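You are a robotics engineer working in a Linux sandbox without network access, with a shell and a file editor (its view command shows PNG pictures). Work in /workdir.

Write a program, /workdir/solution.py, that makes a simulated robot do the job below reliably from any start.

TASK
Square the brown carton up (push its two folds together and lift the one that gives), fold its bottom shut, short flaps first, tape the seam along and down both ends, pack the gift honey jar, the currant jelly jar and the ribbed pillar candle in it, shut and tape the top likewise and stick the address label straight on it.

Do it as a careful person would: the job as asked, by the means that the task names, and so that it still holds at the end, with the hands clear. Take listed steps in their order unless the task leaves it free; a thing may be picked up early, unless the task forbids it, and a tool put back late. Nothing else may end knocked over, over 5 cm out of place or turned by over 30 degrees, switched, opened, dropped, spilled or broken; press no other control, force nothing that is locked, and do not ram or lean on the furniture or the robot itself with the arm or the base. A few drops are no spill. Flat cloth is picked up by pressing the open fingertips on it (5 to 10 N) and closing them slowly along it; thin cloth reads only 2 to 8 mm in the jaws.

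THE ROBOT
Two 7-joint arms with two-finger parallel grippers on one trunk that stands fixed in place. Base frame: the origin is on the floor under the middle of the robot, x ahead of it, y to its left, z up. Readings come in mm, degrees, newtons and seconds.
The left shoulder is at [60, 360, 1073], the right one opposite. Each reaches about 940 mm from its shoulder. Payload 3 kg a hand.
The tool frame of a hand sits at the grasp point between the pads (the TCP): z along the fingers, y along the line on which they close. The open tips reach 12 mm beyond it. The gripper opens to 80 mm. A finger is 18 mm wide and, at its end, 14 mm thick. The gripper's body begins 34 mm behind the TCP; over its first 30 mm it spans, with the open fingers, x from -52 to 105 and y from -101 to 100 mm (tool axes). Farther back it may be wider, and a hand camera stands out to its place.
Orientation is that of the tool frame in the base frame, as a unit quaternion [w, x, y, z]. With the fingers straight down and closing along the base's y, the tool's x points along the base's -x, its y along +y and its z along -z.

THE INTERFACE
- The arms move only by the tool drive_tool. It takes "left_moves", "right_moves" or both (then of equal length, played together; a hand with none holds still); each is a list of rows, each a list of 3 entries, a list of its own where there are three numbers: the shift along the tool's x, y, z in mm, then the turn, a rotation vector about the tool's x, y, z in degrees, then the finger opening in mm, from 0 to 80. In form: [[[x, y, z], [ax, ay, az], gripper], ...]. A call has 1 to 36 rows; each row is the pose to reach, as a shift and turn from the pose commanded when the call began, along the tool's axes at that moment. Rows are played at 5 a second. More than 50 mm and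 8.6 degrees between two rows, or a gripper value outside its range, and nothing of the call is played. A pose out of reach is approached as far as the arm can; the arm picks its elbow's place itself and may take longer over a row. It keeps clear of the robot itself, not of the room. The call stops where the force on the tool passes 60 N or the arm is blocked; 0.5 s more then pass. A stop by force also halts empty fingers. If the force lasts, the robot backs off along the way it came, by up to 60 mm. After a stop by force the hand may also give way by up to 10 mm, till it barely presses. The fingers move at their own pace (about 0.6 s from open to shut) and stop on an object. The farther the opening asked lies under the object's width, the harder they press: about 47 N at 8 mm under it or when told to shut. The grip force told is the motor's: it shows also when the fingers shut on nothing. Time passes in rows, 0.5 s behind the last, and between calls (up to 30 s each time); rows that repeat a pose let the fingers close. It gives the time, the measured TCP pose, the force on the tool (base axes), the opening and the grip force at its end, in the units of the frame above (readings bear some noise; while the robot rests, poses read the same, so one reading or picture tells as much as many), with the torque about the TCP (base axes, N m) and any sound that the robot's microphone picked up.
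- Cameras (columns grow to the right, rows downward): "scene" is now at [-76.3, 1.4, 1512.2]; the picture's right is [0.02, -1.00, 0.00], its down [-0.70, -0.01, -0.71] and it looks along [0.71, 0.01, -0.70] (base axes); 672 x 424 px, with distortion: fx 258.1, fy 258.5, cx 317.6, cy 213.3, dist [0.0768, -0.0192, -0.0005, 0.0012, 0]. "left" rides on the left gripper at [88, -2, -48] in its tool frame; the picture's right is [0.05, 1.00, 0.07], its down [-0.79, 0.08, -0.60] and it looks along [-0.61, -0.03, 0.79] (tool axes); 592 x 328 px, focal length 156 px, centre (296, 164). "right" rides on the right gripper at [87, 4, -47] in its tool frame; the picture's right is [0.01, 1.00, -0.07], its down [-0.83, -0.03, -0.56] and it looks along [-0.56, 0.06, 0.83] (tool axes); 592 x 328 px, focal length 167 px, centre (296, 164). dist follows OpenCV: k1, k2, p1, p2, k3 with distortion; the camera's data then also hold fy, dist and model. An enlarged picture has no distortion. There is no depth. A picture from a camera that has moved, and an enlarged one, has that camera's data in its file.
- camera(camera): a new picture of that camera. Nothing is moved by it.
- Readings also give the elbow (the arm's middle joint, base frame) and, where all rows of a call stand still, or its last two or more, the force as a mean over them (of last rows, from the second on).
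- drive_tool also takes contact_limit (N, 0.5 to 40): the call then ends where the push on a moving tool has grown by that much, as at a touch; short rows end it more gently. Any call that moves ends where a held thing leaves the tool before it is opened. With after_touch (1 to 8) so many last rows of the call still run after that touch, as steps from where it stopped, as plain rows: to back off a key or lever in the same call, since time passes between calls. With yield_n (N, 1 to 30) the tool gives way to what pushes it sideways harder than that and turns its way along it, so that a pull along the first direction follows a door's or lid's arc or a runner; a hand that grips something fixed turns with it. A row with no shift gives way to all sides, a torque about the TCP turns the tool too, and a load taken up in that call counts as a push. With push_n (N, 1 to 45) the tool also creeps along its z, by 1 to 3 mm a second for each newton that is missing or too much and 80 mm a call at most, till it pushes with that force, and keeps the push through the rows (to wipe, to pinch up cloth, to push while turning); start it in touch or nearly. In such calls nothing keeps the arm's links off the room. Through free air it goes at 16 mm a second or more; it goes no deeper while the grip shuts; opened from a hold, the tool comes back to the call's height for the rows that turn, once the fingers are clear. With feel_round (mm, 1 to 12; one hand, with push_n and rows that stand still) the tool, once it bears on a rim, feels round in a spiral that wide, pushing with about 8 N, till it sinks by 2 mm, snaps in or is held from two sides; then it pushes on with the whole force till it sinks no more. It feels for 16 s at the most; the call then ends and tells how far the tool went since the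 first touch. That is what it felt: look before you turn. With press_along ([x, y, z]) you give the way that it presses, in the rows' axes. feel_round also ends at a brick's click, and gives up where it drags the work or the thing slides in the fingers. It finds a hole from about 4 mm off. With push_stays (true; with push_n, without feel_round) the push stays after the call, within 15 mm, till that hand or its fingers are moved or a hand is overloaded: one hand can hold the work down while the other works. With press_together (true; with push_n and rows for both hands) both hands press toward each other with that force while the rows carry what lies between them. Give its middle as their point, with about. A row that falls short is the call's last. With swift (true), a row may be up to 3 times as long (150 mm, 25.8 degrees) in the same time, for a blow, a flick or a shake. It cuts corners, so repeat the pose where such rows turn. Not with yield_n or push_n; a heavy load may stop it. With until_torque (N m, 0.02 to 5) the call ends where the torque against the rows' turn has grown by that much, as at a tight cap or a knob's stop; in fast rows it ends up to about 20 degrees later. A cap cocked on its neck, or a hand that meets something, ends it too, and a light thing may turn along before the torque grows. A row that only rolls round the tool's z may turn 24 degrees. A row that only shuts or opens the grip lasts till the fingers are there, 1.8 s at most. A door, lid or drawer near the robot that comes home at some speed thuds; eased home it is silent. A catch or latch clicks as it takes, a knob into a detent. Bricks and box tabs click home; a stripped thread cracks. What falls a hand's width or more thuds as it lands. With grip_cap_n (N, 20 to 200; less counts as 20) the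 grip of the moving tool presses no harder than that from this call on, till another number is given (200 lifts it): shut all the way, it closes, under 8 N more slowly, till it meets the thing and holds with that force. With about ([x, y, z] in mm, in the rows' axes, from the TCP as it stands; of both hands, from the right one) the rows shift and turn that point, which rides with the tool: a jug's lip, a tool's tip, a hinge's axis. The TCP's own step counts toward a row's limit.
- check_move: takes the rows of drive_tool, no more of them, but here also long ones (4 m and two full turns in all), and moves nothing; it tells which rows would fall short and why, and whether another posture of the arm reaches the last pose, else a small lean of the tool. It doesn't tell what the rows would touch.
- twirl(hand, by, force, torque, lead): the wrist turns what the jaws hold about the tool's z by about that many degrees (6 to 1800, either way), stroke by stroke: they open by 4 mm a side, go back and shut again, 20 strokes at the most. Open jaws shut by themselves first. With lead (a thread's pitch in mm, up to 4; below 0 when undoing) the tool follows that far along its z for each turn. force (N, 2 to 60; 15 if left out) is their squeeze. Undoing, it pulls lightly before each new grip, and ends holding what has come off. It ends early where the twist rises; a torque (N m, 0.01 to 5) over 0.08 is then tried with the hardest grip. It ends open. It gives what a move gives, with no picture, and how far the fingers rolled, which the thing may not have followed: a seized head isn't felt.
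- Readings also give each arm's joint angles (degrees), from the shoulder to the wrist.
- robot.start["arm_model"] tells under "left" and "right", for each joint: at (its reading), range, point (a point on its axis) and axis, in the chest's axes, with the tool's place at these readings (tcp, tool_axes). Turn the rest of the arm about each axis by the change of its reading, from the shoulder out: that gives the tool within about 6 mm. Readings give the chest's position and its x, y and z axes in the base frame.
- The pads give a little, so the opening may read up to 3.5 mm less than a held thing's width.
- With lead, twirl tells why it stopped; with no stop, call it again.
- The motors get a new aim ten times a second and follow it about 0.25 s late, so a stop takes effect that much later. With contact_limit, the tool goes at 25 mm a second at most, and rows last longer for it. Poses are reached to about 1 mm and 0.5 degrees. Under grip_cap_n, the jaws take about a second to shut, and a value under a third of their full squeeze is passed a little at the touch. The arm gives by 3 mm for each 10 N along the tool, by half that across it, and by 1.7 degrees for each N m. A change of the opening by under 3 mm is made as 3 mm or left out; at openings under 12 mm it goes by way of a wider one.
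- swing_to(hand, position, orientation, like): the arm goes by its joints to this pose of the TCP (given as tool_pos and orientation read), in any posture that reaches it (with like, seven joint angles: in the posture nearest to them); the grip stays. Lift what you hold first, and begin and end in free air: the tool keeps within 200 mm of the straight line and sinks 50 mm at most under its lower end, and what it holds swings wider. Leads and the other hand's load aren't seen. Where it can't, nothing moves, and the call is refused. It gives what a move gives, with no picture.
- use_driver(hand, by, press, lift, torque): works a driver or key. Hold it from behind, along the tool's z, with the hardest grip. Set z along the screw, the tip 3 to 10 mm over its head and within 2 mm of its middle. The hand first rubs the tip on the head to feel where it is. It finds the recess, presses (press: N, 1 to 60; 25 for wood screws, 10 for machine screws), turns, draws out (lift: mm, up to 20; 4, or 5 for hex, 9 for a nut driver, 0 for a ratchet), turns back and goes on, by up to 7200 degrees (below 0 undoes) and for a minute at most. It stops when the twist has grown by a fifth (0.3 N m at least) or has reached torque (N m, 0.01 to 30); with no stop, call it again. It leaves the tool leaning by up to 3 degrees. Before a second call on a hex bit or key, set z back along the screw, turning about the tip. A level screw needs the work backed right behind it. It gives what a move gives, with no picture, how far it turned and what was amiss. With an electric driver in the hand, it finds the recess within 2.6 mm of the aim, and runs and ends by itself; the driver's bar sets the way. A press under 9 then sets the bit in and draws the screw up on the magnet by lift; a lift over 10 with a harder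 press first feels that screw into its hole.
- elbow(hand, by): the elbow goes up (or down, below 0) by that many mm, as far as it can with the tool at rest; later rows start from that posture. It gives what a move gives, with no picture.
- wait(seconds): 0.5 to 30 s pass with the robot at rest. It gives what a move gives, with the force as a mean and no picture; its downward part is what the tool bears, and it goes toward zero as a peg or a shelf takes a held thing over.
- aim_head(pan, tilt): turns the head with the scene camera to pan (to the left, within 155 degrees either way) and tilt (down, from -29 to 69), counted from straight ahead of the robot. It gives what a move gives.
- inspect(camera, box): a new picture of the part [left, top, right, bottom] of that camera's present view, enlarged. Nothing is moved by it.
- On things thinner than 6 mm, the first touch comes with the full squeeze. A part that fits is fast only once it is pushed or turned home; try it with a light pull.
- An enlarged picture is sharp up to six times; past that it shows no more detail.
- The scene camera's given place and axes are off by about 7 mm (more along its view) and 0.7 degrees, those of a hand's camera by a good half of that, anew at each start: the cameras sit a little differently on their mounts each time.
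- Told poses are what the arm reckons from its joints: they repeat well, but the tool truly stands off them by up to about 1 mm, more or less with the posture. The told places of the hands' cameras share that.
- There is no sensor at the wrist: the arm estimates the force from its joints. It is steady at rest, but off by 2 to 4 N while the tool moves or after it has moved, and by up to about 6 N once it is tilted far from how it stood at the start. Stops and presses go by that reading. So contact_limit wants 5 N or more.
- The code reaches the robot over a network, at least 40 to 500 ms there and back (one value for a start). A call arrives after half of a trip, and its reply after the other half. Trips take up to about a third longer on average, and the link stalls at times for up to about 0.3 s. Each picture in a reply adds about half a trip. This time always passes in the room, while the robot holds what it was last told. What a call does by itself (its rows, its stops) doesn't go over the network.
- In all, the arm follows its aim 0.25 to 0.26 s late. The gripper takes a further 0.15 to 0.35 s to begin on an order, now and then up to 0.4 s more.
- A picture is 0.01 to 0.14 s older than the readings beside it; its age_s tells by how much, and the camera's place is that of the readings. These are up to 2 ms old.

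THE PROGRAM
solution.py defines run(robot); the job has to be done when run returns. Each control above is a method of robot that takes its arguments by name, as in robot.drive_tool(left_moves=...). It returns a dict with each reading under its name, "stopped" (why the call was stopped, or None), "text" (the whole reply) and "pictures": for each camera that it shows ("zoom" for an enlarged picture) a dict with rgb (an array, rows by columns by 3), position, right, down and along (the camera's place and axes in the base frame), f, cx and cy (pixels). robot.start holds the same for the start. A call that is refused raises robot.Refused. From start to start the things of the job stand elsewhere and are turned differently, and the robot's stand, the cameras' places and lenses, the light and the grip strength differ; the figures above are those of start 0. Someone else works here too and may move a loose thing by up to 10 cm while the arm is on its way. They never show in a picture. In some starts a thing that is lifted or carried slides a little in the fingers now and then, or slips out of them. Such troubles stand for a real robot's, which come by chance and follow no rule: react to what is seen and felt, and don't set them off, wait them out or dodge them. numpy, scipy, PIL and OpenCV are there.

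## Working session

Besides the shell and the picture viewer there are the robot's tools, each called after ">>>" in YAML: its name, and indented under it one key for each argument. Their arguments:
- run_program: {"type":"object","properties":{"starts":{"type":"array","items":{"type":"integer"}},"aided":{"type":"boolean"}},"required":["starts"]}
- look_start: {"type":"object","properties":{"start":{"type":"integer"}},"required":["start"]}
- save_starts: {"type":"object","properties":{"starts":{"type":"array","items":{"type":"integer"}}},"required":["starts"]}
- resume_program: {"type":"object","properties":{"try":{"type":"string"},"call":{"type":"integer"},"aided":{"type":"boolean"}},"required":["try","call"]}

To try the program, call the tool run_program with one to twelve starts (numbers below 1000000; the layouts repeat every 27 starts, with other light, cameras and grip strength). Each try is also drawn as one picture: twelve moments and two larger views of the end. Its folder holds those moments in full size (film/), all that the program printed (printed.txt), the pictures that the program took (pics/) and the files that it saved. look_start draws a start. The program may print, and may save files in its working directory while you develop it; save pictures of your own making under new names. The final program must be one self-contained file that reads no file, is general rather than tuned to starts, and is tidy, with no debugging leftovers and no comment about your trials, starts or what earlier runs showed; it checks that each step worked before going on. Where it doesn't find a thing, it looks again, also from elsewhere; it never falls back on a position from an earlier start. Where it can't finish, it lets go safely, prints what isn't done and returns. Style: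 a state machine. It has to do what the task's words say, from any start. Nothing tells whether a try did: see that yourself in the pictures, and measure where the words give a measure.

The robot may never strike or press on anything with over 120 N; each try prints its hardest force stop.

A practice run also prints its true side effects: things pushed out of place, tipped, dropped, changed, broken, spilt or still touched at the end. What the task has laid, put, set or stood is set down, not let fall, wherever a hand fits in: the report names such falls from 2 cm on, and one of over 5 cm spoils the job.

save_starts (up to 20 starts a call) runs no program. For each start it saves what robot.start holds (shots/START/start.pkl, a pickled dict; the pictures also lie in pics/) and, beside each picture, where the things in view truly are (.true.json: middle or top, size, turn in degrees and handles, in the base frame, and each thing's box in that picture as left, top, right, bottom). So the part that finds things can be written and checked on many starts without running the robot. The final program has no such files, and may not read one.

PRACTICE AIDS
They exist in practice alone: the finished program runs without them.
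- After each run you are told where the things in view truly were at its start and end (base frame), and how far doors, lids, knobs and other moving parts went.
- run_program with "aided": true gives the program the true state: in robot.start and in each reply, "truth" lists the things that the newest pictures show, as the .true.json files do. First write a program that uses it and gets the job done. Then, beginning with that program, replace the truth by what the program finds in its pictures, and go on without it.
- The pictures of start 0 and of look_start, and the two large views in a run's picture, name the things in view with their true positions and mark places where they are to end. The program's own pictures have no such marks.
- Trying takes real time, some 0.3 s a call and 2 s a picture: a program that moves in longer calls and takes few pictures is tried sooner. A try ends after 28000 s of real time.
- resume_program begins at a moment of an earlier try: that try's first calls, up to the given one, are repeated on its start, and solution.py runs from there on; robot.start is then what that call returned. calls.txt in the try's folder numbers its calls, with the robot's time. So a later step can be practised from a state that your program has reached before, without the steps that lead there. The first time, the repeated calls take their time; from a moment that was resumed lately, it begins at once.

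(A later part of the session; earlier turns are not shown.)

```bash
cd /workdir/dev; wc -l src/*.py; cat src/30_bot.py
```

```text
   117 src/10_base.py
    92 src/20_arm.py
   233 src/30_bot.py
    67 src/35_things.py
   295 src/40_vision.py
   266 src/45_eyes.py
   328 src/50_scripts.py
   182 src/55_tape.py
    51 src/57_label.py
   107 src/58_room.py
   720 src/60_job.py
  2458 total


# ---------------------------------------------------------------- moving the robot

PARKED = {"left": Pose(vec(400, 450, 1300), axes(-Z, y=Y), 80),
          "right": Pose(vec(400, -450, 1300), axes(-Z, y=Y), 80)}


@dataclass
class Plan:
    """Paths for one or both hands, and the postures to begin them in."""
    margin: float
    paths: dict
    postures: dict
    choice: int


class Bot:
    """Drives the hands through poses of the base frame."""

    def __init__(self, robot):
        self.robot = robot
        self.now = dict(robot.start)
        self.arms = {}
        self.aim = {}
        self.floor = 800.0
        for hand in HANDS:
            self.arms[hand] = Arm(robot.start["arm_model"][hand], np.array(self.now["chest position"]),
                                  self.now["chest axes"])
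            self.aim[hand] = self.pose(hand)
        self.home = {hand: self.joints(hand) for hand in HANDS}

    def call(self, name, **arguments):
        try:
            reply = getattr(self.robot, name)(**arguments)
        except self.robot.Refused as refusal:
            raise Trouble(f"the robot refused {name}: {refusal}") from None
        self.now.update(reply)
        return reply

    def pose(self, hand):
        w, x, y, z = self.now[hand + "_orientation"]
        return Pose(vec(*self.now[hand + "_tool_pos"]), Rotation.from_quat([x, y, z, w]).as_matrix(),
                    float(np.clip(self.gap(hand), 0, 80)))

    def gap(self, hand):
        return self.now[hand + "_finger_gap"]

    def force(self, hand):
        return vec(*self.now[hand + "_force"])

    def torque(self, hand):
        return vec(*self.now[hand + "_torque"])

    def joints(self, hand):
        return vec(*self.now[hand + "_joint angles"])

    def settle(self, hand):
        """Takes the hand to be where it is measured; true while it bears on nothing."""
        self.aim[hand] = self.pose(hand).jaws(self.aim[hand].gap)

    def move(self, step=40.0, angle=7.5, hold=0, **arguments):
        """Plays the paths given as left= and right= together. Tells whether a touch ended them."""
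        paths = {hand: arguments.pop(hand) for hand in HANDS if hand in arguments}
        rows = {hand: [self.aim[hand]] for hand in paths}
        for i in range(max(len(path) for path in paths.values())):
            legs = {hand: (rows[hand][-1], path[min(i, len(path) - 1)]) for hand, path in paths.items()}
            count = max(a.steps_to(b, step, angle) for a, b in legs.values())
            for hand, (a, b) in legs.items():
                rows[hand] += [a.toward(b, k / count) for k in range(1, count + 1)]
        rows = {hand: poses[1:] + poses[-1:] * hold for hand, poses in rows.items()}
        while any(rows.values()):
            count = min(36, *(len(poses) for poses in rows.values()))
            while any(self._turned_far(hand, poses[:count]) for hand, poses in rows.items()):
                count -= 1
            if self._play({hand: poses[:count] for hand, poses in rows.items()}, arguments):
                return True
            rows = {hand: poses[count:] for hand, poses in rows.items()}
        return False

    def _turned_far(self, hand, poses):
        return any(norm(turn_between(self.aim[hand].R, pose.R)) > 160 for pose in poses)

    def _play(self, rows, options):
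        moves = {}
        for hand, poses in rows.items():
            start = self.aim[hand]
            moves[hand + "_moves"] = [[(start.R.T @ (pose.p - start.p)).tolist(),
                                       turn_between(start.R, pose.R).tolist(), float(pose.gap)]
                                      for pose in poses]
        stopped = self.call("drive_tool", **moves, **options)["stopped"]
        for hand, poses in rows.items():
            self.aim[hand] = poses[-1]
        short = [hand for hand in rows if self.pose(hand).steps_to(self.aim[hand], 25, 9) > 1]
        if stopped or short:
            for hand in HANDS if stopped else rows:
                self.settle(hand)
        if short and not stopped:
            raise Trouble(f"the {short[0]} hand fell short")
        if stopped and "as much as was asked" not in stopped:
            raise Trouble(stopped)
        return bool(stopped)

    def go(self, hand, *path, **options):
        return self.move(**{hand: list(path)}, **options)

    def both(self, pairs, **options):
        """Plays pairs (left pose, right pose), in which None holds still."""
        paths = {}
        for hand, poses in zip(HANDS, zip(*pairs)):
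            if any(poses):
                last = self.aim[hand]
                paths[hand] = [last := pose or last for pose in poses]
        return self.move(**paths, **options)

    def gently(self, pairs, limit=26):
        """Plays pairs slowly, and gives up where a hand meets more resistance than limit."""
        if self.both(pairs, step=10, hold=2, contact_limit=limit):
            raise Trouble("a hand met something in its way")

    def reach(self, pairs):
        """Takes open jaws round a thing, and gives up where they meet something on the way."""
        self.both(pairs, step=10, hold=2, contact_limit=9)
        require(all(norm(goal.p - self.aim[hand].p) < 4 for hand, goal in zip(HANDS, pairs[-1]) if goal),
                "a hand met something in its way")

    def shift(self, hand, by, **options):
        return self.go(hand, self.aim[hand].by(by), **options)

    def jaws(self, hand, gap, **options):
        self.go(hand, self.aim[hand].jaws(gap), hold=4, **options)

    def touch(self, hand, by, limit=5):
        """Feels its way along a shift till it touches something. Tells whether it did."""
        return self.shift(hand, by, step=3, contact_limit=limit)

    def bear(self, hand, push):
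        """Presses down on what the hand already touches, till it does so with this force."""
        for _ in range(7):
            missing = push - self.force(hand)[2]
            if abs(missing) < 4:
                return
            self.shift(hand, -Z * np.clip(0.35 * missing, -4, 6), step=3, hold=2)
        raise Trouble(f"the {hand} hand finds nothing firm to press on")

    def aloft(self, hand, pose):
        """A pose above this one, nearer to the shoulder and clear of the other hand, from where the arm can swing."""
        shoulder = self.arms[hand].points[1]
        out = (pose.p - shoulder) * vec(1, 1, 0)
        p = pose.p - out * max(0.0, 1 - 580 / norm(out))
        y = max(p[1], 120) if hand == "left" else min(p[1], -230)
        return replace(pose, p=vec(p[0], y, max(p[2], self.floor + 270)))

    def plan(self, choices, staying=(), loads=None):
        """The best of several ways {hand: path}, whose paths run side by side.

        The hands named in staying keep their posture; loads holds balls that ride on a hand.
        """
        best = Plan(-np.inf, {}, {}, -1)
        for choice, paths in enumerate(choices):
            paths = {hand: [self.aim[hand] if hand in staying else self.aloft(hand, path[0])] + path
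                     for hand, path in paths.items()}
            tried = {hand: self._candidates(hand, path, hand in staying, (loads or {}).get(hand))
                     for hand, path in paths.items()}
            if any(len(margin) == 0 for _, margin, _, _ in tried.values()):
                continue
            if len(tried) == 1:
                (hand, (postures, margin, effort, _)), = tried.items()
                i = np.argmax(margin - effort)
                plan = Plan(margin[i], paths, {hand: postures[i]}, choice)
            else:
                (ql, ml, el, bl), (qr, mr, er, br) = tried["left"], tried["right"]
                apart = np.minimum(clearance(bl[:, None, :, LIMB_AND_WRIST], br[None]),
                                   clearance(bl[:, None], br[None, :, :, LIMB_AND_WRIST]))
                margin = np.minimum(np.minimum(ml[:, None], mr[None]), (apart.min(2) - 2) / 2)
                score = margin + 0.2 * (ml[:, None] + mr[None]) - el[:, None] - er[None]
                i, j = np.unravel_index(np.argmax(score), score.shape)
                plan = Plan(margin[i, j], paths, {"left": ql[i], "right": qr[j]}, choice)
            if plan.margin > best.margin + 1:
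                best = plan
            if best.margin >= 0.75 * AMPLE:
                break
        return best

    def can_follow(self, scripts, staying=(), loads=None):
        return self.plan([lanes(script) for script in scripts], staying, loads).margin > 2

    def _candidates(self, hand, path, stays, load):
        arm, q = self.arms[hand], self.joints(hand)
        postures = q[None] if stays else arm.postures(path[0], q)
        if len(postures) == 0:
            return postures, [], [], []
        track, margin = arm.follow(postures, path, self.floor)
        margin = np.minimum(margin, AMPLE)
        effort = np.abs(postures - q) @ vec(1, 1, 1, 1, 1, 1, 0.3) / 80
        keep = []
        for i in np.argsort(effort - margin):
            if len(keep) < 20 and all(np.abs(postures[i] - postures[k]).max() > 9 for k in keep):
                keep.append(i)
        balls = arm.balls(track[keep])
        if load is not None:
            riding = np.array([np.c_[pose.p + load[:, :3] @ pose.R.T, load[:, 3]] for pose in path])
            balls = np.concatenate([balls, np.broadcast_to(riding, (len(keep), *riding.shape))], 2)
        return postures[keep], margin[keep], effort[keep], balls

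    def swing(self, hand, pose, posture):
        """Goes by the joints to a pose high in free air."""
        if abs(pose.gap - self.aim[hand].gap) > 2:
            self.go(hand, self.aim[hand].jaws(pose.gap))
        x, y, z, w = Rotation.from_matrix(pose.R).as_quat().tolist()
        reply = self.call("swing_to", hand=hand, position=pose.p.tolist(), orientation=[w, x, y, z],
                          like=posture.tolist())
        self.settle(hand)
        if reply["stopped"]:
            raise Trouble(reply["stopped"])

    def begin(self, scripts, staying=(), loads=None):
        """Picks the script that the arms can follow best, takes its postures, and gives it."""
        plan = self.plan([lanes(script) for script in scripts], staying, loads)
        if plan.margin < 0:
            raise Trouble("the arms cannot reach the work")
        for hand, path in plan.paths.items():
            if hand not in staying:
                self.swing(hand, path[0], plan.postures[hand])
        return scripts[plan.choice]

    def park(self, *hands):
        """Takes the hands up from the work, and then out of the head camera's view."""
        hands = [hand for hand in hands or HANDS if norm(self.aim[hand].p - PARKED[hand].p) > 20]
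        if hands:
            self.move(**{hand: [self.aloft(hand, self.aim[hand])] for hand in hands})
        for hand in hands:
            self.swing(hand, PARKED[hand].jaws(self.aim[hand].gap), self.home[hand])
```

```bash
cd /workdir/dev; sed -n 1,330p src/60_job.py
```

```text
# ---------------------------------------------------------------- the job

SIDES = ((1, 1), (-1, 1), (1, -1), (-1, -1))
FLAT_HEIGHT = 13.2
TRIES, VISITS = 3, 16

# The places in the carton, in the order of filling: along, across, where the hand's camera points, and for which goods.
BERTHS = (47, -8, 180, (HONEY, JELLY)), (0, 42, -90, (CANDLE,)), (-48, -8, 0, (HONEY, JELLY))

# Where to go on after trouble in a state; other states are simply tried again.
AGAIN = {"clear_way": "find_good", "pack": "find_good", "stand_good": "find_good",
         "nudge": "survey", "square": "find_fold", "stand_up": "find_tube", "fetch_carton": "find_carton",
         "spread": "find_carton", "fold_short": "find_carton", "fold_long": "find_carton", "hold_shut": "find_carton",
         "return_gun": "find_gun", "fetch_gun": "find_gun", "tape": "find_gun", "check_tape": "find_carton",
         "turn_over": "find_side_up",
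         "take_label": "make_room", "stick_label": "check_label", "check_label": "make_room"}


class Job:
    """The state machine. Each state does one step, checks it and names the next state."""

    def __init__(self, robot):
        self.bot = Bot(robot)
        self.eyes = Eyes(self.bot)
        self.troubles, self.visits = Counter(), Counter()
        self.undone = ["squaring the carton", "taping its bottom", "packing", "taping its top", "labelling"]
        self.goods = {}
        self.held = self.handled = self.gun_home = None
        self.holds_flaps = False
        self.flaps = self.aimed_flaps = UPRIGHT

    def run(self):
        state = "prepare"
        while state != "end":
            state = self.step(state)
        print("Not done: " + ", ".join(self.undone) if self.undone else "The parcel is ready.")

    def step(self, state):
        self.visits[state] += 1
        try:
            require(self.visits[state] <= VISITS, "the work does not get on")
            return getattr(self, state)()
        except Exception as trouble:
            print(f"Trouble in {state}: {trouble}")
        stage = state, len(self.undone), len(self.unpacked)
        self.troubles[stage] += 1
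        again = self.troubles[stage] < TRIES
        backed_off = self.back_off(["right"] if again and self.holds_flaps else HANDS)
        return AGAIN.get(state, state) if again and backed_off else "end"

    def done(self, part):
        self.undone = [other for other in self.undone if other != part]

    @property
    def bottom_shut(self):
        return "taping its bottom" not in self.undone

    @property
    def unpacked(self):
        if "packing" not in self.undone:
            return []
        return [good for good in GOODS if not (self.bottom_shut and self.box.holds(self.goods[good]))]

    # ------------------------------------------------------------ helpers of several states

    def back_off(self, hands):
        """Puts back what is held, and takes hands away from the work. Tells whether that went well."""
        bot = self.bot
        for _ in range(TRIES):
            try:
                bot.call("wait", seconds=1)
                if self.held:
                    self.put_back()
                for hand in hands:
                    bot.settle(hand)
                    if bot.aim[hand].gap < 3:
                        bot.jaws(hand, min(80, bot.gap(hand) + 16))
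                for hand in sorted(hands, key=lambda hand: -bot.aim[hand].p[2]):
                    bot.shift(hand, Z * np.clip(bot.floor + 230 - bot.aim[hand].p[2], 0, 130), step=15)
                bot.park(*hands)
                return True
            except Trouble as trouble:
                print(f"Trouble in backing off: {trouble}")
        return False

    def holding(self, hand, *parts):
        """Notes that a hand holds a thing, which it will carry through these parts of a script."""
        self.held = hand, [pair[HANDS.index(hand)] for part in parts for pair in part]

    def put_back(self):
        """Takes the held thing back along its way, from the nearest pose of that on."""
        (hand, way), self.held = self.held, None
        here = self.bot.aim[hand]
        self.let_go_at = here.p
        if self.bot.gap(hand) > 2:
            nearest = min(range(len(way)), key=lambda i: here.steps_to(way[i], 5, 2))
            self.bot.go(hand, here.up(max(0, way[nearest].p[2] - here.p[2])), *way[nearest::-1], step=20, hold=2)
            self.set_down(hand, 60)

    def set_down(self, hand, depth):
        require(self.bot.touch(hand, -Z * depth), "nothing is felt under the thing to set down")
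        self.held, self.let_go_at = None, self.bot.aim[hand].p
        self.bot.jaws(hand, min(80, self.bot.gap(hand) + 18))

    def see(self, *likely):
        """Finds the upright carton anew, and gives the angles of its upper flaps."""
        self.box, self.flaps = self.eyes.seek("right", self.eyes.upright_carton, self.box, likely or [self.flaps])
        return self.flaps

    def due(self):
        """The state that the open carton's flaps call for."""
        near, far, left, right = self.flaps
        if min(near, far) > 40:
            return "fold_long"
        if norm(self.box.c - self.on_spot().c) > 75 or not -14 < self.box.yaw - self.on_spot().yaw < 22:
            return "fetch_carton"
        if right > -45 or (self.bottom_shut and left > -40):
            return "spread"
        return "pack" if self.bottom_shut and self.unpacked else "fold_short"

    def find_goods(self):
        """Looks where the goods stand now; one that stays hidden is taken to be where it was last seen."""
        middle = vec(BENCH[0], self.box.c[1] + 450 if self.bottom_shut else self.label.c[1] + 90, self.eyes.table)
        for good in self.unpacked:
            with suppress(Trouble):
                self.goods[good] = self.eyes.seek("left", self.eyes.good, good, middle, (230, 340))
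            require(good in self.goods, f"the {good.name} is not to be seen")

    def others(self, good):
        return [place for other, place in self.goods.items() if other is not good]

    def has_room(self, good, script):
        """Whether a hand that handles a good keeps off its neighbours, and off the flaps of the open carton."""
        balls = hand_balls(script)
        if self.bottom_shut and good in self.unpacked and clearance(balls, self.carton_balls()) < 6:
            return False
        return room(balls, np.vstack([self.layout.fixtures, goods_posts(self.others(good))])).min() > 4

    def carton_balls(self):
        return card_balls(slabs(self.box, self.flaps, SHUT))

    def grips(self, hand, good, yaws):
        """The poses in which a hand can take a good without touching its neighbours."""
        place = self.goods[good]
        inward = heading(azimuth(SHOULDERS[hand] - place[:2]))
        tilt = turn(np.cross(Z, inward), np.interp(stretch(hand, place), [740, 850], [0, 30]))
        poses = [Pose(place + Z * good.grip, tilt @ axes(-Z, x=heading(yaw)), 66) for yaw in yaws]
        return [(yaw, pose.jaws(0)) for yaw, pose in zip(yaws, poses)
                if self.has_room(good, {"reach": only(hand, [pose.up(60), pose.up(30), pose])})]

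    def carry(self, good, goal, scripts):
        """Takes a good to its goal by one of the scripts, unless it has been moved meanwhile."""
        bot, was = self.bot, self.goods[good]
        self.handled, self.let_go_at = good, was
        script = bot.begin(scripts)
        hand, = lanes(script)
        bot.both(script["approach"], hold=1)
        with suppress(Trouble):
            self.goods[good] = self.eyes.good_near(good, was, 125, self.others(good), hand)
        if norm(self.goods[good] - was) > 14:
            return bot.park()
        bot.reach(script["reach"])
        bot.jaws(hand, 0, grip_cap_n=28)
        require(abs(bot.gap(hand) - 2 * good.radius) < 7, f"the {good.name} is not in the jaws")
        self.holding(hand, script["lift"], script["carry"])
        bot.both(script["lift"], step=10, hold=1)
        bot.both(script["carry"], step=25)
        bot.both(script["lower"], step=20, hold=2)
        require(bot.gap(hand) > good.radius, f"the {good.name} has left the jaws")
        self.set_down(hand, 45)
        self.part_with(hand, good, goal, script["leave"])
        self.handled = None
        bot.shift(hand, Z * 130)
        bot.park()

    def part_with(self, hand, good, place, leave):
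        """Takes the open hand off a good, and strips the good off on the ground if it comes up with a finger."""
        down = self.bot.aim[hand]
        for deeper in (3, 7, 12, 16):
            self.bot.go(hand, down.up(-deeper), step=5, contact_limit=12)
            self.bot.both(leave, step=12, hold=2)
            with suppress(Trouble):
                self.eyes.good_near(good, place, 18, (), hand)
                self.goods[good] = place
                return
        raise Trouble(f"the {good.name} does not stand where it was set down")

    def move_aside(self, good, balls):
        """Stands a good on bare table, clear of some balls and within easy reach."""
        place, edge = self.goods[good], self.layout.edge
        view = self.eyes.look(vec(edge.c[0] + 150, 230, self.eyes.table), (180, 330))
        places = [p for p in self.eyes.bare_places(view, edge, vec(edge.c[0], -80, 0), self.goods.values())
                  if stretch("left", p) < 740 and all(norm(p - other) > 85 for other in self.others(good))]
        places = [p for p, spare in zip(places, room(balls, goods_posts(places))) if spare > 22]
        require(places, f"there is no room for the {good.name}")
        goal = min(places, key=lambda p: max(740, stretch("right", p)) + 0.05 * norm(p - place))
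        self.carry(good, goal, [carry_script("left", grip, goal + Z * good.grip, 0, 190 if self.bottom_shut else 100)
                                for _, grip in self.grips("left", good, (180, 150, 210, 120, 90, 240, 0))])

    # ------------------------------------------------------------ states: getting ready

    def prepare(self):
        """Shows the fingers to the cameras, to learn how these sit."""
        bot, eyes, sightings = self.bot, self.eyes, []
        for pair in bot.begin([showing_script(20 * (self.visits["prepare"] - 1))])["show"]:
            bot.both([pair], hold=2)
            sightings += eyes.sight_fingers("scene", "left") + eyes.sight_fingers("scene", "right")
        require(eyes.calibrate("scene", sightings) >= 8, "the head camera does not make out the fingers")
        for hand in HANDS:
            eyes.calibrate(hand, eyes.sight_fingers(hand, hand))
        bot.park()
        return "feel_table"

    def feel_table(self):
        bot, eyes = self.bot, self.eyes
        over = Pose(eyes.seek("right", eyes.flat_carton).at(80, 0, 70), axes(-Z, y=heading(70)), 80)
        bot.both(bot.begin([{"down": rights([over.up(110), over])}])["down"], hold=2)
        require(bot.touch("right", -Z * 100), "the table is not felt")
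        bot.bear("right", 12)
        eyes.table = bot.pose("right").p[2] - FINGER_END - FLAT_HEIGHT
        bot.floor = eyes.table + 60
        bot.shift("right", Z * 120)
        bot.park()
        return "survey"

    def survey(self):
        """Finds all things, and what has to be moved before the carton can be opened."""
        eyes = self.eyes
        self.flat = eyes.seek("right", lambda: eyes.lying_carton(eyes.flat_carton()))
        self.label = eyes.seek("left", eyes.label)
        self.layout = Layout(eyes.seek("right", eyes.table_edge, self.flat), self.label, eyes.seek("right", eyes.gun))
        self.find_goods()
        self.opening = next((opening for opening in islice(self.layout.openings(self.flat), 25)
                             if self.bot.can_follow([opening.nudge or square_script(self.flat, opening.lying)])), None)
        require(self.opening, "there is no room to open the carton")
        self.needed = np.vstack([self.opening.balls, self.layout.work_balls])
        self.in_way = [good for good, place in self.goods.items() if room(self.needed, goods_posts([place]))[0] < 12]
        return "clear_way" if self.in_way else "nudge" if self.opening.nudge else "square"

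    def clear_way(self):
        self.move_aside(min(self.in_way, key=lambda good: stretch("left", self.goods[good])), self.needed)
        return "survey"

    def find_good(self):
        """Looks whether the good that was last handled still stands."""
        eyes, good = self.eyes, self.handled
        if good:
            self.goods[good] = vec(*self.let_go_at[:2], eyes.table)
            half, ground = (150, 0) if good in self.unpacked else (45, 2 * CARD)
            last = self.goods[good] + Z * ground
            hand = min(HANDS, key=lambda hand: norm(LOOKOUTS[hand][:2] - last[:2]))
            try:
                self.goods[good] = eyes.seek(hand, eyes.good_near, good, last, half, self.others(good))
            except Trouble:
                self.fallen = eyes.seek(hand, eyes.fallen_good, good, last, self.others(good))
                self.goods[good] = self.fallen.at(up=-good.body)
                if good in self.unpacked:
                    return "stand_good"
        self.handled = None
        return "pack" if self.bottom_shut else "survey"

    def stand_good(self):
        bot, good = self.bot, self.handled
        ways = [*product((0, 60, -60, 120, -120), (52, 32)), (120, 0), (-120, 0)]
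        scripts = [righting_script(hand, good, self.fallen, lean, yaw) for yaw, lean in ways for hand in HANDS]
        script = bot.begin([script for script in scripts if self.has_room(good, script)])
        hand, = lanes(script)
        bot.both(script["approach"], step=25)
        bot.reach(script["reach"])
        bot.jaws(hand, 0, grip_cap_n=35)
        require(abs(bot.gap(hand) - 2 * good.body) < 7, f"the {good.name} is not in the jaws")
        self.holding(hand, script["carry"])
        bot.both(script["carry"], step=10, hold=2)
        self.set_down(hand, 30)
        bot.both(script["leave"], step=12)
        bot.park()
        return "find_good"

    def approach_flat(self, script):
        """Brings the hands down beside the flat carton, if that still lies as it did."""
        self.bot.both(self.bot.begin([script])["approach"][:1], hold=1)
        now = self.eyes.lying_carton(self.flat)
        require(all(norm(now.at(fold) - self.flat.at(fold)) < 6 for fold in (-110, 270)), "the carton has been moved")
        self.bot.both(script["approach"][1:], hold=2)

    def nudge(self):
        bot, script = self.bot, self.opening.nudge
        self.approach_flat(script)
        bot.gently(script["push"], 14)
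        bot.both(script["leave"], step=20)
        bot.park()
        return "survey"

    # ------------------------------------------------------------ states: the carton

    def square(self):
        bot, lying = self.bot, self.opening.lying
        script = square_script(self.flat, lying)
        self.approach_flat(script)
        bot.both(script["land"], step=8, hold=1)
        bot.both(script["squeeze"], step=5, hold=2)
        bot.both(script["give"], step=12, hold=1)
        bot.both(script["open"], step=4, hold=1)
        bot.both(script["clear"])
        bot.both(script["lean"], step=10)
        bot.both(script["crease"], step=3, contact_limit=14)
        bot.both(script["leave"], step=10)
        bot.park()
        self.lying = self.eyes.seek("right", self.eyes.lying_carton, replace(lying, corner=80), (15, 15, 6, 12))
        require(55 < self.lying.corner < 105 and abs(self.lying.yaw - lying.yaw) < 25, "the carton has not opened")
        return "stand_up"

    def find_fold(self):
        """Looks how far a broken-off try has opened the carton."""
        eyes = self.eyes
        with suppress(Trouble):
            found = eyes.lying_carton(replace(self.flat, corner=30), (15, 15, 6, 6), (2, 15, 45, 60, 80))
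            if found.corner > 6 and eyes.fit > 0.42:
                self.flat = self.lying = found
                return "stand_up" if found.corner > 55 else "square"
        return "survey"

    def stand_up(self):
        bot = self.bot
        self.box = Box(self.layout.spot + Z * ON_FLAPS, WORK_YAW, self.lying.corner)
        script = bot.begin([stand_script(self.lying, self.box, slant) for slant in (20, 30, 12)])
        bot.both(script["approach"])
        bot.reach(script["reach"])
```

```bash
cd /workdir/dev; sed -n 330,720p src/60_job.py
```

```text
        bot.reach(script["reach"])
        bot.jaws("right", 0, grip_cap_n=25)
        require(bot.gap("right") > 2, "the flap is not in the jaws")
        self.holding("right", script["raise"])
        bot.both(script["raise"], hold=2)
        bot.both(script["set down"], step=6, hold=1)
        self.held = None
        bot.jaws("right", 30)
        bot.both(script["leave"])
        bot.park()
        return "find_tube"

    def find_tube(self):
        """Looks whether the opened carton stands or still lies."""
        eyes = self.eyes
        with suppress(Trouble):
            self.lying = eyes.lying_carton(self.lying, (15, 15, 6, 4))
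        lying_fit = eyes.fit
        with suppress(Trouble):
            self.see(UPRIGHT)
        require(max(lying_fit, eyes.fit) > 0.4, "the opened carton is not to be seen")
        if lying_fit > eyes.fit:
            return "stand_up"
        self.done("squaring the carton")
        return self.due()

    def find_carton(self):
        """Looks how far a broken-off step has got with the flaps."""
        self.see(*set(product(*zip(self.flaps, self.aimed_flaps))))
        if self.eyes.is_shut(self.box):
            self.see(SHUT)
            return "hold_shut"
        return self.due()

    def on_spot(self):
        """The carton as it should stand for the work on its flaps."""
        return replace(self.box, c=vec(*self.layout.spot[:2], self.box.c[2]), yaw=WORK_YAW + 90 - self.box.corner)

    def fetch_carton(self):
        bot, walls = self.bot, [wall for wall, angle in zip(WALLS, self.flaps) if abs(angle) < 14]
        script = bot.begin([drag_script(hand, self.box, self.on_spot(), wall, side)
                            for wall in walls[::-1] for hand in HANDS[::-1] for side in (1, -1)])
        hand, = lanes(script)
        bot.both(script["approach"])
        bot.reach(script["straddle"])
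        bot.jaws(hand, 0, grip_cap_n=25)
        require(bot.gap(hand) > 2, "the flap is not in the jaws")
        self.box = self.on_spot()
        bot.both(script["draw"], step=10, hold=2)
        bot.jaws(hand, 44)
        bot.both(script["leave"], step=20)
        bot.park()
        self.see()
        return self.due()

    def spread(self):
        bot, found, self.box = self.bot, self.box, self.on_spot()
        self.aimed_flaps = FLARED if self.bottom_shut else ONE_OUT
        script = bot.begin([spread_script(found, self.box, self.bottom_shut)])
        bot.both(script["approach"])
        bot.reach(script["straddle"])
        bot.jaws("left", 0, grip_cap_n=25)
        bot.both(script["draw"], step=10, hold=2)
        bot.bear("left", 18)
        bot.both(script["enter"], step=25)
        bot.gently(script["bend right"])
        bot.both(script["off right"], step=20)
        if self.bottom_shut:
            bot.both(script["anchor"], step=15, hold=2)
            bot.bear("right", 30)
        bot.jaws("left", 44)
        if self.bottom_shut:
            bot.gently(script["bend left"])
            bot.both(script["off left"], step=20)
            bot.gently(script["bend near"])
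        bot.both(script["leave"], step=25)
        bot.park()
        self.see(self.aimed_flaps)
        require(self.due() != "spread", "the long flaps have not stayed open")
        return self.due()

    def fold_short(self):
        bot, found = self.bot, self.box
        goals = [Box(vec(*self.layout.spot[:2], found.c[2]), WORK_YAW + more) for more in (0, -4)]
        self.aimed_flaps = *SPRUNG[:2], *self.flaps[2:]
        creased = self.flaps[0] - self.flaps[1]
        first, second = HANDS if (creased > 0 if abs(creased) > 35 else found.corner > 90) else HANDS[::-1]
        furthest = 106 if self.bottom_shut else 112
        scripts = [short_flaps_script(found, goal, first, self.bottom_shut, furthest) for goal in goals]
        script = bot.begin(scripts)
        self.box = goals[scripts.index(script)]
        bot.both(script["approach"])
        bot.reach(script["straddle"])
        bot.jaws(second, 0, grip_cap_n=25)
        bot.both(script["draw"], step=10, hold=2)
        bot.both(script["behind first"], step=25)
        bot.bear(second, 16)
        bot.gently(script["tip first"])
        bot.both(script["square"], step=5, hold=1)
        self.crease_between_walls(script, first, second)
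        bot.both(script["anchor"], step=15, hold=2)
        bot.bear(first, 26)
        bot.jaws(second, 16)
        bot.both(script["behind second"], step=25)
        bot.gently(script["crease second"])
        bot.both(script["leave"], step=20)
        bot.park()
        self.see(self.aimed_flaps)
        require(self.due() == "fold_long", "the short flaps have not stayed folded")
        return "fold_long"

    def crease_between_walls(self, script, first, holder):
        """A short flap jams unless the carton is quite square; it is then kept under push while the holder draws on."""
        bot, path, limit = self.bot, script["crease first"], 26
        for aside in (0 if self.bottom_shut else 7, 10, 10, 10, -40, -10):
            bot.shift(holder, self.box.v * aside, step=4)
            bot.bear(holder, 16)
            if not bot.both(path, step=10, hold=2, contact_limit=limit):
                return bot.both(script["square"], step=5)
            bot.bear(first, 15)
            path, limit = path[-2:], 14
        raise Trouble("the short flap jams")

    def fold_long(self):
        bot, self.aimed_flaps = self.bot, SPRUNG
        script = bot.begin([long_flaps_script(self.box, self.flaps, sides, pitch)
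                            for pitch in (0, 15) for sides in SIDES])
        bot.both(script["approach"], step=30)
        bot.gently(script["keep"])
        bot.bear("right", 26)
        bot.gently(script["fold left"])
        bot.bear("left", 22)
        bot.both(script["behind right"], step=25)
        bot.gently(script["fold right"])
        bot.bear("right", 18)
        bot.both(script["release"], step=20)
        bot.gently(script["fork"])
        bot.bear("left", 18)
        bot.both(script["leave"], step=30)
        bot.park("right")
        self.see(SHUT)
        require(self.eyes.is_shut(self.box), "the long flaps are not held shut")
        self.holds_flaps = True
        return "find_gun"

    def hold_shut(self):
        """Takes hold of flaps that a first try at taping keeps nearly shut."""
        bot, fork = self.bot, fork_pose(self.box, 90, 36)
        script = bot.begin([{"approach": lefts([fork.up(60)]), "fork": lefts([fork.up(-4)]),
                             "later": lefts([brace_pose(self.box, 0)])}])
        bot.both(script["approach"])
        bot.gently(script["fork"])
        bot.bear("left", 18)
        self.holds_flaps = True
        return "find_gun"

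    def turn_over(self):
        bot, box, spot = self.bot, self.box, self.layout.spot
        goals = [Box(spot + vec(0, aside, ON_BOTTOM), yaw) for aside, yaw in ((-20, -20), (-40, -14))]
        scripts = [flip_script(box, goal, (16, 0), kind) for goal in goals for kind in (0, 1, -1)]
        script = bot.begin(scripts)
        bot.both(script["approach"], step=30)
        bot.both(script["brace"], step=4, hold=2)
        self.poke_in(script["reach"][-1][1])
        bot.jaws("right", 0, grip_cap_n=25)
        require(bot.gap("right") > 2, "the flap is not in the jaws")
        bot.both(script["clear"], step=25, hold=1)
        self.holding("right", script["roll"])
        bot.both(script["roll"], step=20, hold=1)
        bot.both(script["set down"], step=8, hold=2)
        self.held = None
        bot.jaws("right", 24)
        bot.both(script["leave"], step=12, hold=1)
        bot.park()
        self.box = goals[scripts.index(script) // 3]
        return "find_side_up"

    def poke_in(self, goal):
        """A long flap that leans inward blocks the short one; the bracing hand then draws the carton over its foot."""
        bot, start, aside = self.bot, self.bot.aim["right"], -self.box.v * 8
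        for tried in range(TRIES):
            bot.bear("left", 30)
            if not bot.go("right", start.by(aside * tried), goal.by(aside * tried), step=5, hold=2, contact_limit=18):
                return
            bot.go("right", start, step=8)
            bot.bear("left", 14)
            bot.shift("left", aside, step=3)
        raise Trouble("the short flap does not give way to the finger")

    def find_side_up(self):
        """Looks whether the taped side is up or down; the outline is the same either way."""
        def standing(height):
            return replace(self.box, c=vec(*self.box.c[:2], self.eyes.table + height))

        self.box = standing(ON_BOTTOM)
        self.see(UPRIGHT)
        if not self.eyes.seam_is_taped(standing(ON_FLAPS)):
            return self.due()
        self.box = standing(ON_FLAPS)
        self.see(SHUT)
        return "turn_over"

    # ------------------------------------------------------------ states: tape

    def find_gun(self):
        """Looks for the gun; once taken, it has to lie again as it did."""
        self.gun = gun = self.eyes.seek("right", self.eyes.gun)
        home = self.gun_home or gun
        if gun.corner != home.corner or norm(gun.c - home.c) > 22 or abs(wrap(gun.yaw - home.yaw)) > 13:
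            return "return_gun"
        self.gun_home = None
        return "fetch_gun" if self.holds_flaps else "check_tape"

    def return_gun(self):
        bot, carton = self.bot, card_balls(slabs(self.box, self.flaps, SHUT if self.bottom_shut else UPRIGHT))
        toward = np.sign((self.gun.c[:2] - SHOULDERS["right"]) @ self.gun.v[:2])
        for lean, roll in product((GOOD_LEAN, 0, -25), (0, 12 * toward, 22 * toward)):
            scripts = [return_script(self.gun, self.gun_home, lean, roll, side, way)
                       for side in (0, 1) for way in (0, 1)]
            scripts = [{"stay": lefts([bot.aim["left"]]), **script} for script in scripts
                       if clearance(hand_balls(script), carton) > 5]
            if bot.can_follow(scripts, ["left"]):
                break
        script = bot.begin(scripts, ["left"])
        bot.both(script["approach"])
        bot.reach(script["reach"])
        bot.jaws("right", 0, grip_cap_n=20)
        require(abs(bot.gap("right") - 26) < 9, "the gun's handle is not in the jaws")
        self.holding("right", script["lay"][::-1], script["carry"][::-1])
        bot.both(script["lift"], step=15, hold=3)
        bot.both(script["carry"], step=20, angle=5, hold=3)
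        bot.both(script["lay"], step=10, hold=2)
        self.held = None
        bot.jaws("right", 40)
        bot.both(script["leave"], step=20)
        bot.park("right")
        return "find_gun"

    def fetch_gun(self):
        bot, eyes, gun = self.bot, self.eyes, self.gun
        grasp = Pose(gun.at(*GUN_GRASP[:2], 28), turn(Z, gun.yaw) @ GUN_TO_TOOL, 0)
        self.taping = script = bot.begin([tape_script(self.box, grasp, bot.aim["left"], kind) for kind in (0, 1, -1)],
                                         staying=["left"], loads={"right": GUN_BALLS})
        bot.go("right", script["approach"][0][1], hold=1)
        now = eyes.gun_in(eyes.look(gun.at(-35, 0, 40), 200, "right"), gun.c, 280, 1)
        if norm(now.c - gun.c) > 12:
            bot.park("right")
            return "find_gun"
        self.gun_home = gun
        bot.both(script["approach"][1:])
        bot.reach(script["reach"])
        bot.jaws("right", 0, grip_cap_n=200)
        require(abs(bot.gap("right") - 21) < 5, "the gun's handle is not in the jaws")
        self.holding("right", script["lay"], script["back"][::-1])
        bot.both(script["lift"], step=20)
        bot.both(script["bring"], step=30)
        return "tape"

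    def tape(self):
        bot, script, run = self.bot, self.taping, TapeRun(self.bot, self.box)
        self.holds_flaps = False
        bot.bear("left", run.HOLD)
        bot.both(script["true up"], step=10, hold=2)
        bot.both(script["rise"], step=20)
        run.land(50, -60)
        run.climb()
        run.land(96)
        run.roll_to(70)
        bot.both(script["change"][:-1], step=20, hold=1)
        bot.settle("left")
        bot.go("left", script["change"][-1][0].up(-3), step=8, hold=2)
        bot.bear("left", run.HOLD)
        run.roll_to(-95)
        run.descend()
        run.cut()
        bot.both(script["back"], step=30)
        bot.both(script["lay"], step=20, hold=2)
        self.set_down("right", 30)
        bot.move(left=[bot.aim["left"].up(70)], right=[bot.aim["right"].up(110)], step=20)
        bot.park()
        return "find_gun"

    def check_tape(self):
        bot, eyes = self.bot, self.eyes
        self.see(SHUT)
        require(eyes.is_shut(self.box) and eyes.seam_is_taped(self.box), "the seam is not taped all along")
        require(eyes.end_is_taped(self.box, -1, "scene"), "the near end is not taped")
        bot.both(bot.begin([peek_script(self.box, lean) for lean in (10, 0, -10)])["peek"], hold=2)
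        require(eyes.end_is_taped(self.box, 1, "right"), "the far end is not taped")
        bot.park()
        if self.bottom_shut:
            self.done("taping its top")
            return "make_room"
        self.done("taping its bottom")
        return "turn_over"

    # ------------------------------------------------------------ states: goods and label

    def ways_into(self, good, place, camera):
        """The scripts that take a good to a place in the carton, where the hand's camera has to point a given way."""
        box, start = self.box, self.goods[good]
        spins = (camera - box.yaw) % 360 - vec(0, 360) if box.holds(start) else vec(0, 45, -45, 90, -90, 180, -180)
        return [carry_script(hand, grip, place + Z * good.grip, camera - yaw, 190)
                for hand in sorted(HANDS, key=lambda hand: max(stretch(hand, place), stretch(hand, start)))
                if stretch(hand, start) < 770 for yaw, grip in self.grips(hand, good, camera - spins)]

    def pack(self):
        """Fills the next place in the carton. Where no hand reaches both good and place, it goes by the last place."""
        if not self.unpacked:
            self.done("packing")
            return "fold_short"
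        self.find_goods()
        box = self.box
        berths = [(box.at(along, across, 2 * CARD - ON_BOTTOM), box.yaw + camera, goods)
                  for along, across, camera, goods in BERTHS]
        stowed = {i: good for i, (place, _, goods) in enumerate(berths[:-1]) for good in goods
                  if norm(self.goods[good] - place) < 36}
        due = berths[min(set(range(len(berths))) - set(stowed))]
        waiting = sorted((good for good in due[2] if good not in stowed.values()), key=self.unpacked.count)
        for (place, camera, goods), good in product((due, berths[-1]), waiting):
            scripts = self.ways_into(good, place, camera) if good in goods else []
            if all(norm(place - other) > 45 for other in self.goods.values()) and self.bot.can_follow(scripts):
                self.carry(good, place, scripts)
                self.see()
                return "pack"
        self.move_aside(waiting[-1], self.carton_balls() + vec(0, 0, -40, 25))
        return "pack"

    def make_room(self):
        """Pushes the parcel aside if it stands where the hand has to go for the label."""
        bot, box = self.bot, self.box
        self.label = self.eyes.seek("left", self.eyes.label)
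        script = label_script(self.label, label_place(box))
        hand = hand_balls({part: script[part] for part in ("approach", "reach")})
        travel = next(travel for travel in range(0, 500, 10)
                      if clearance(card_balls(slabs(replace(box, c=box.at(0, -travel)), SHUT, SHUT)), hand) > 12)
        if travel == 0:
            return "take_label"
        script = bot.begin([shove_script(box, travel + 10)])
        bot.both(script["approach"])
        bot.gently(script["push"], 16)
        bot.both(script["leave"], step=20)
        bot.park()
        self.box = replace(box, c=box.at(0, -travel - 10))
        self.see()
        return "make_room"

    def take_label(self):
        bot = self.bot
        self.labelling = script = bot.begin([label_script(self.label, label_place(self.box))])
        bot.both(script["approach"], step=25)
        bot.reach(script["reach"])
        bot.jaws("left", 0, grip_cap_n=25)
        bot.both(script["peel"], step=6, hold=2)
        require(not self.eyes.label_near(self.label, "left"), "the label has stayed on its feeder")
        bot.both(script["carry"], step=20, hold=2)
        return "stick_label"

    def stick_label(self):
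        bot, script, place = self.bot, self.labelling, label_place(self.box)
        bot.both(script["lay"], step=8, hold=2)
        dabbing = bot.begin([dab_script(place, lean, script) for lean in (25, 18, 10)], staying=["left"])
        bot.both(dabbing["approach"], step=25)
        self.dab(dabbing["first dab"])
        bot.jaws("left", 10)
        bot.both(script["let go"], step=6)
        bot.both(script["leave"], step=25)
        bot.park("left")
        self.dab(dabbing["dabs"])
        bot.shift("right", Z * 80, step=20)
        bot.park()
        return "check_label"

    def dab(self, dabs):
        bot = self.bot
        for _, dab in dabs:
            bot.go("right", bot.aim["right"].up(10), dab.up(10), step=10, hold=1)
            require(bot.touch("right", -Z * 25), "the lid is not felt under the label")
            bot.bear("right", 14)

    def check_label(self):
        self.see(SHUT)
        label = self.eyes.label_near(label_place(self.box))
        require(label, "the label does not lie flat on the lid")
        if abs(wrap(label.yaw - self.box.yaw, 180)) < 6:
            self.done("labelling")
        return "end"


def run(robot):
    Job(robot).run()
```

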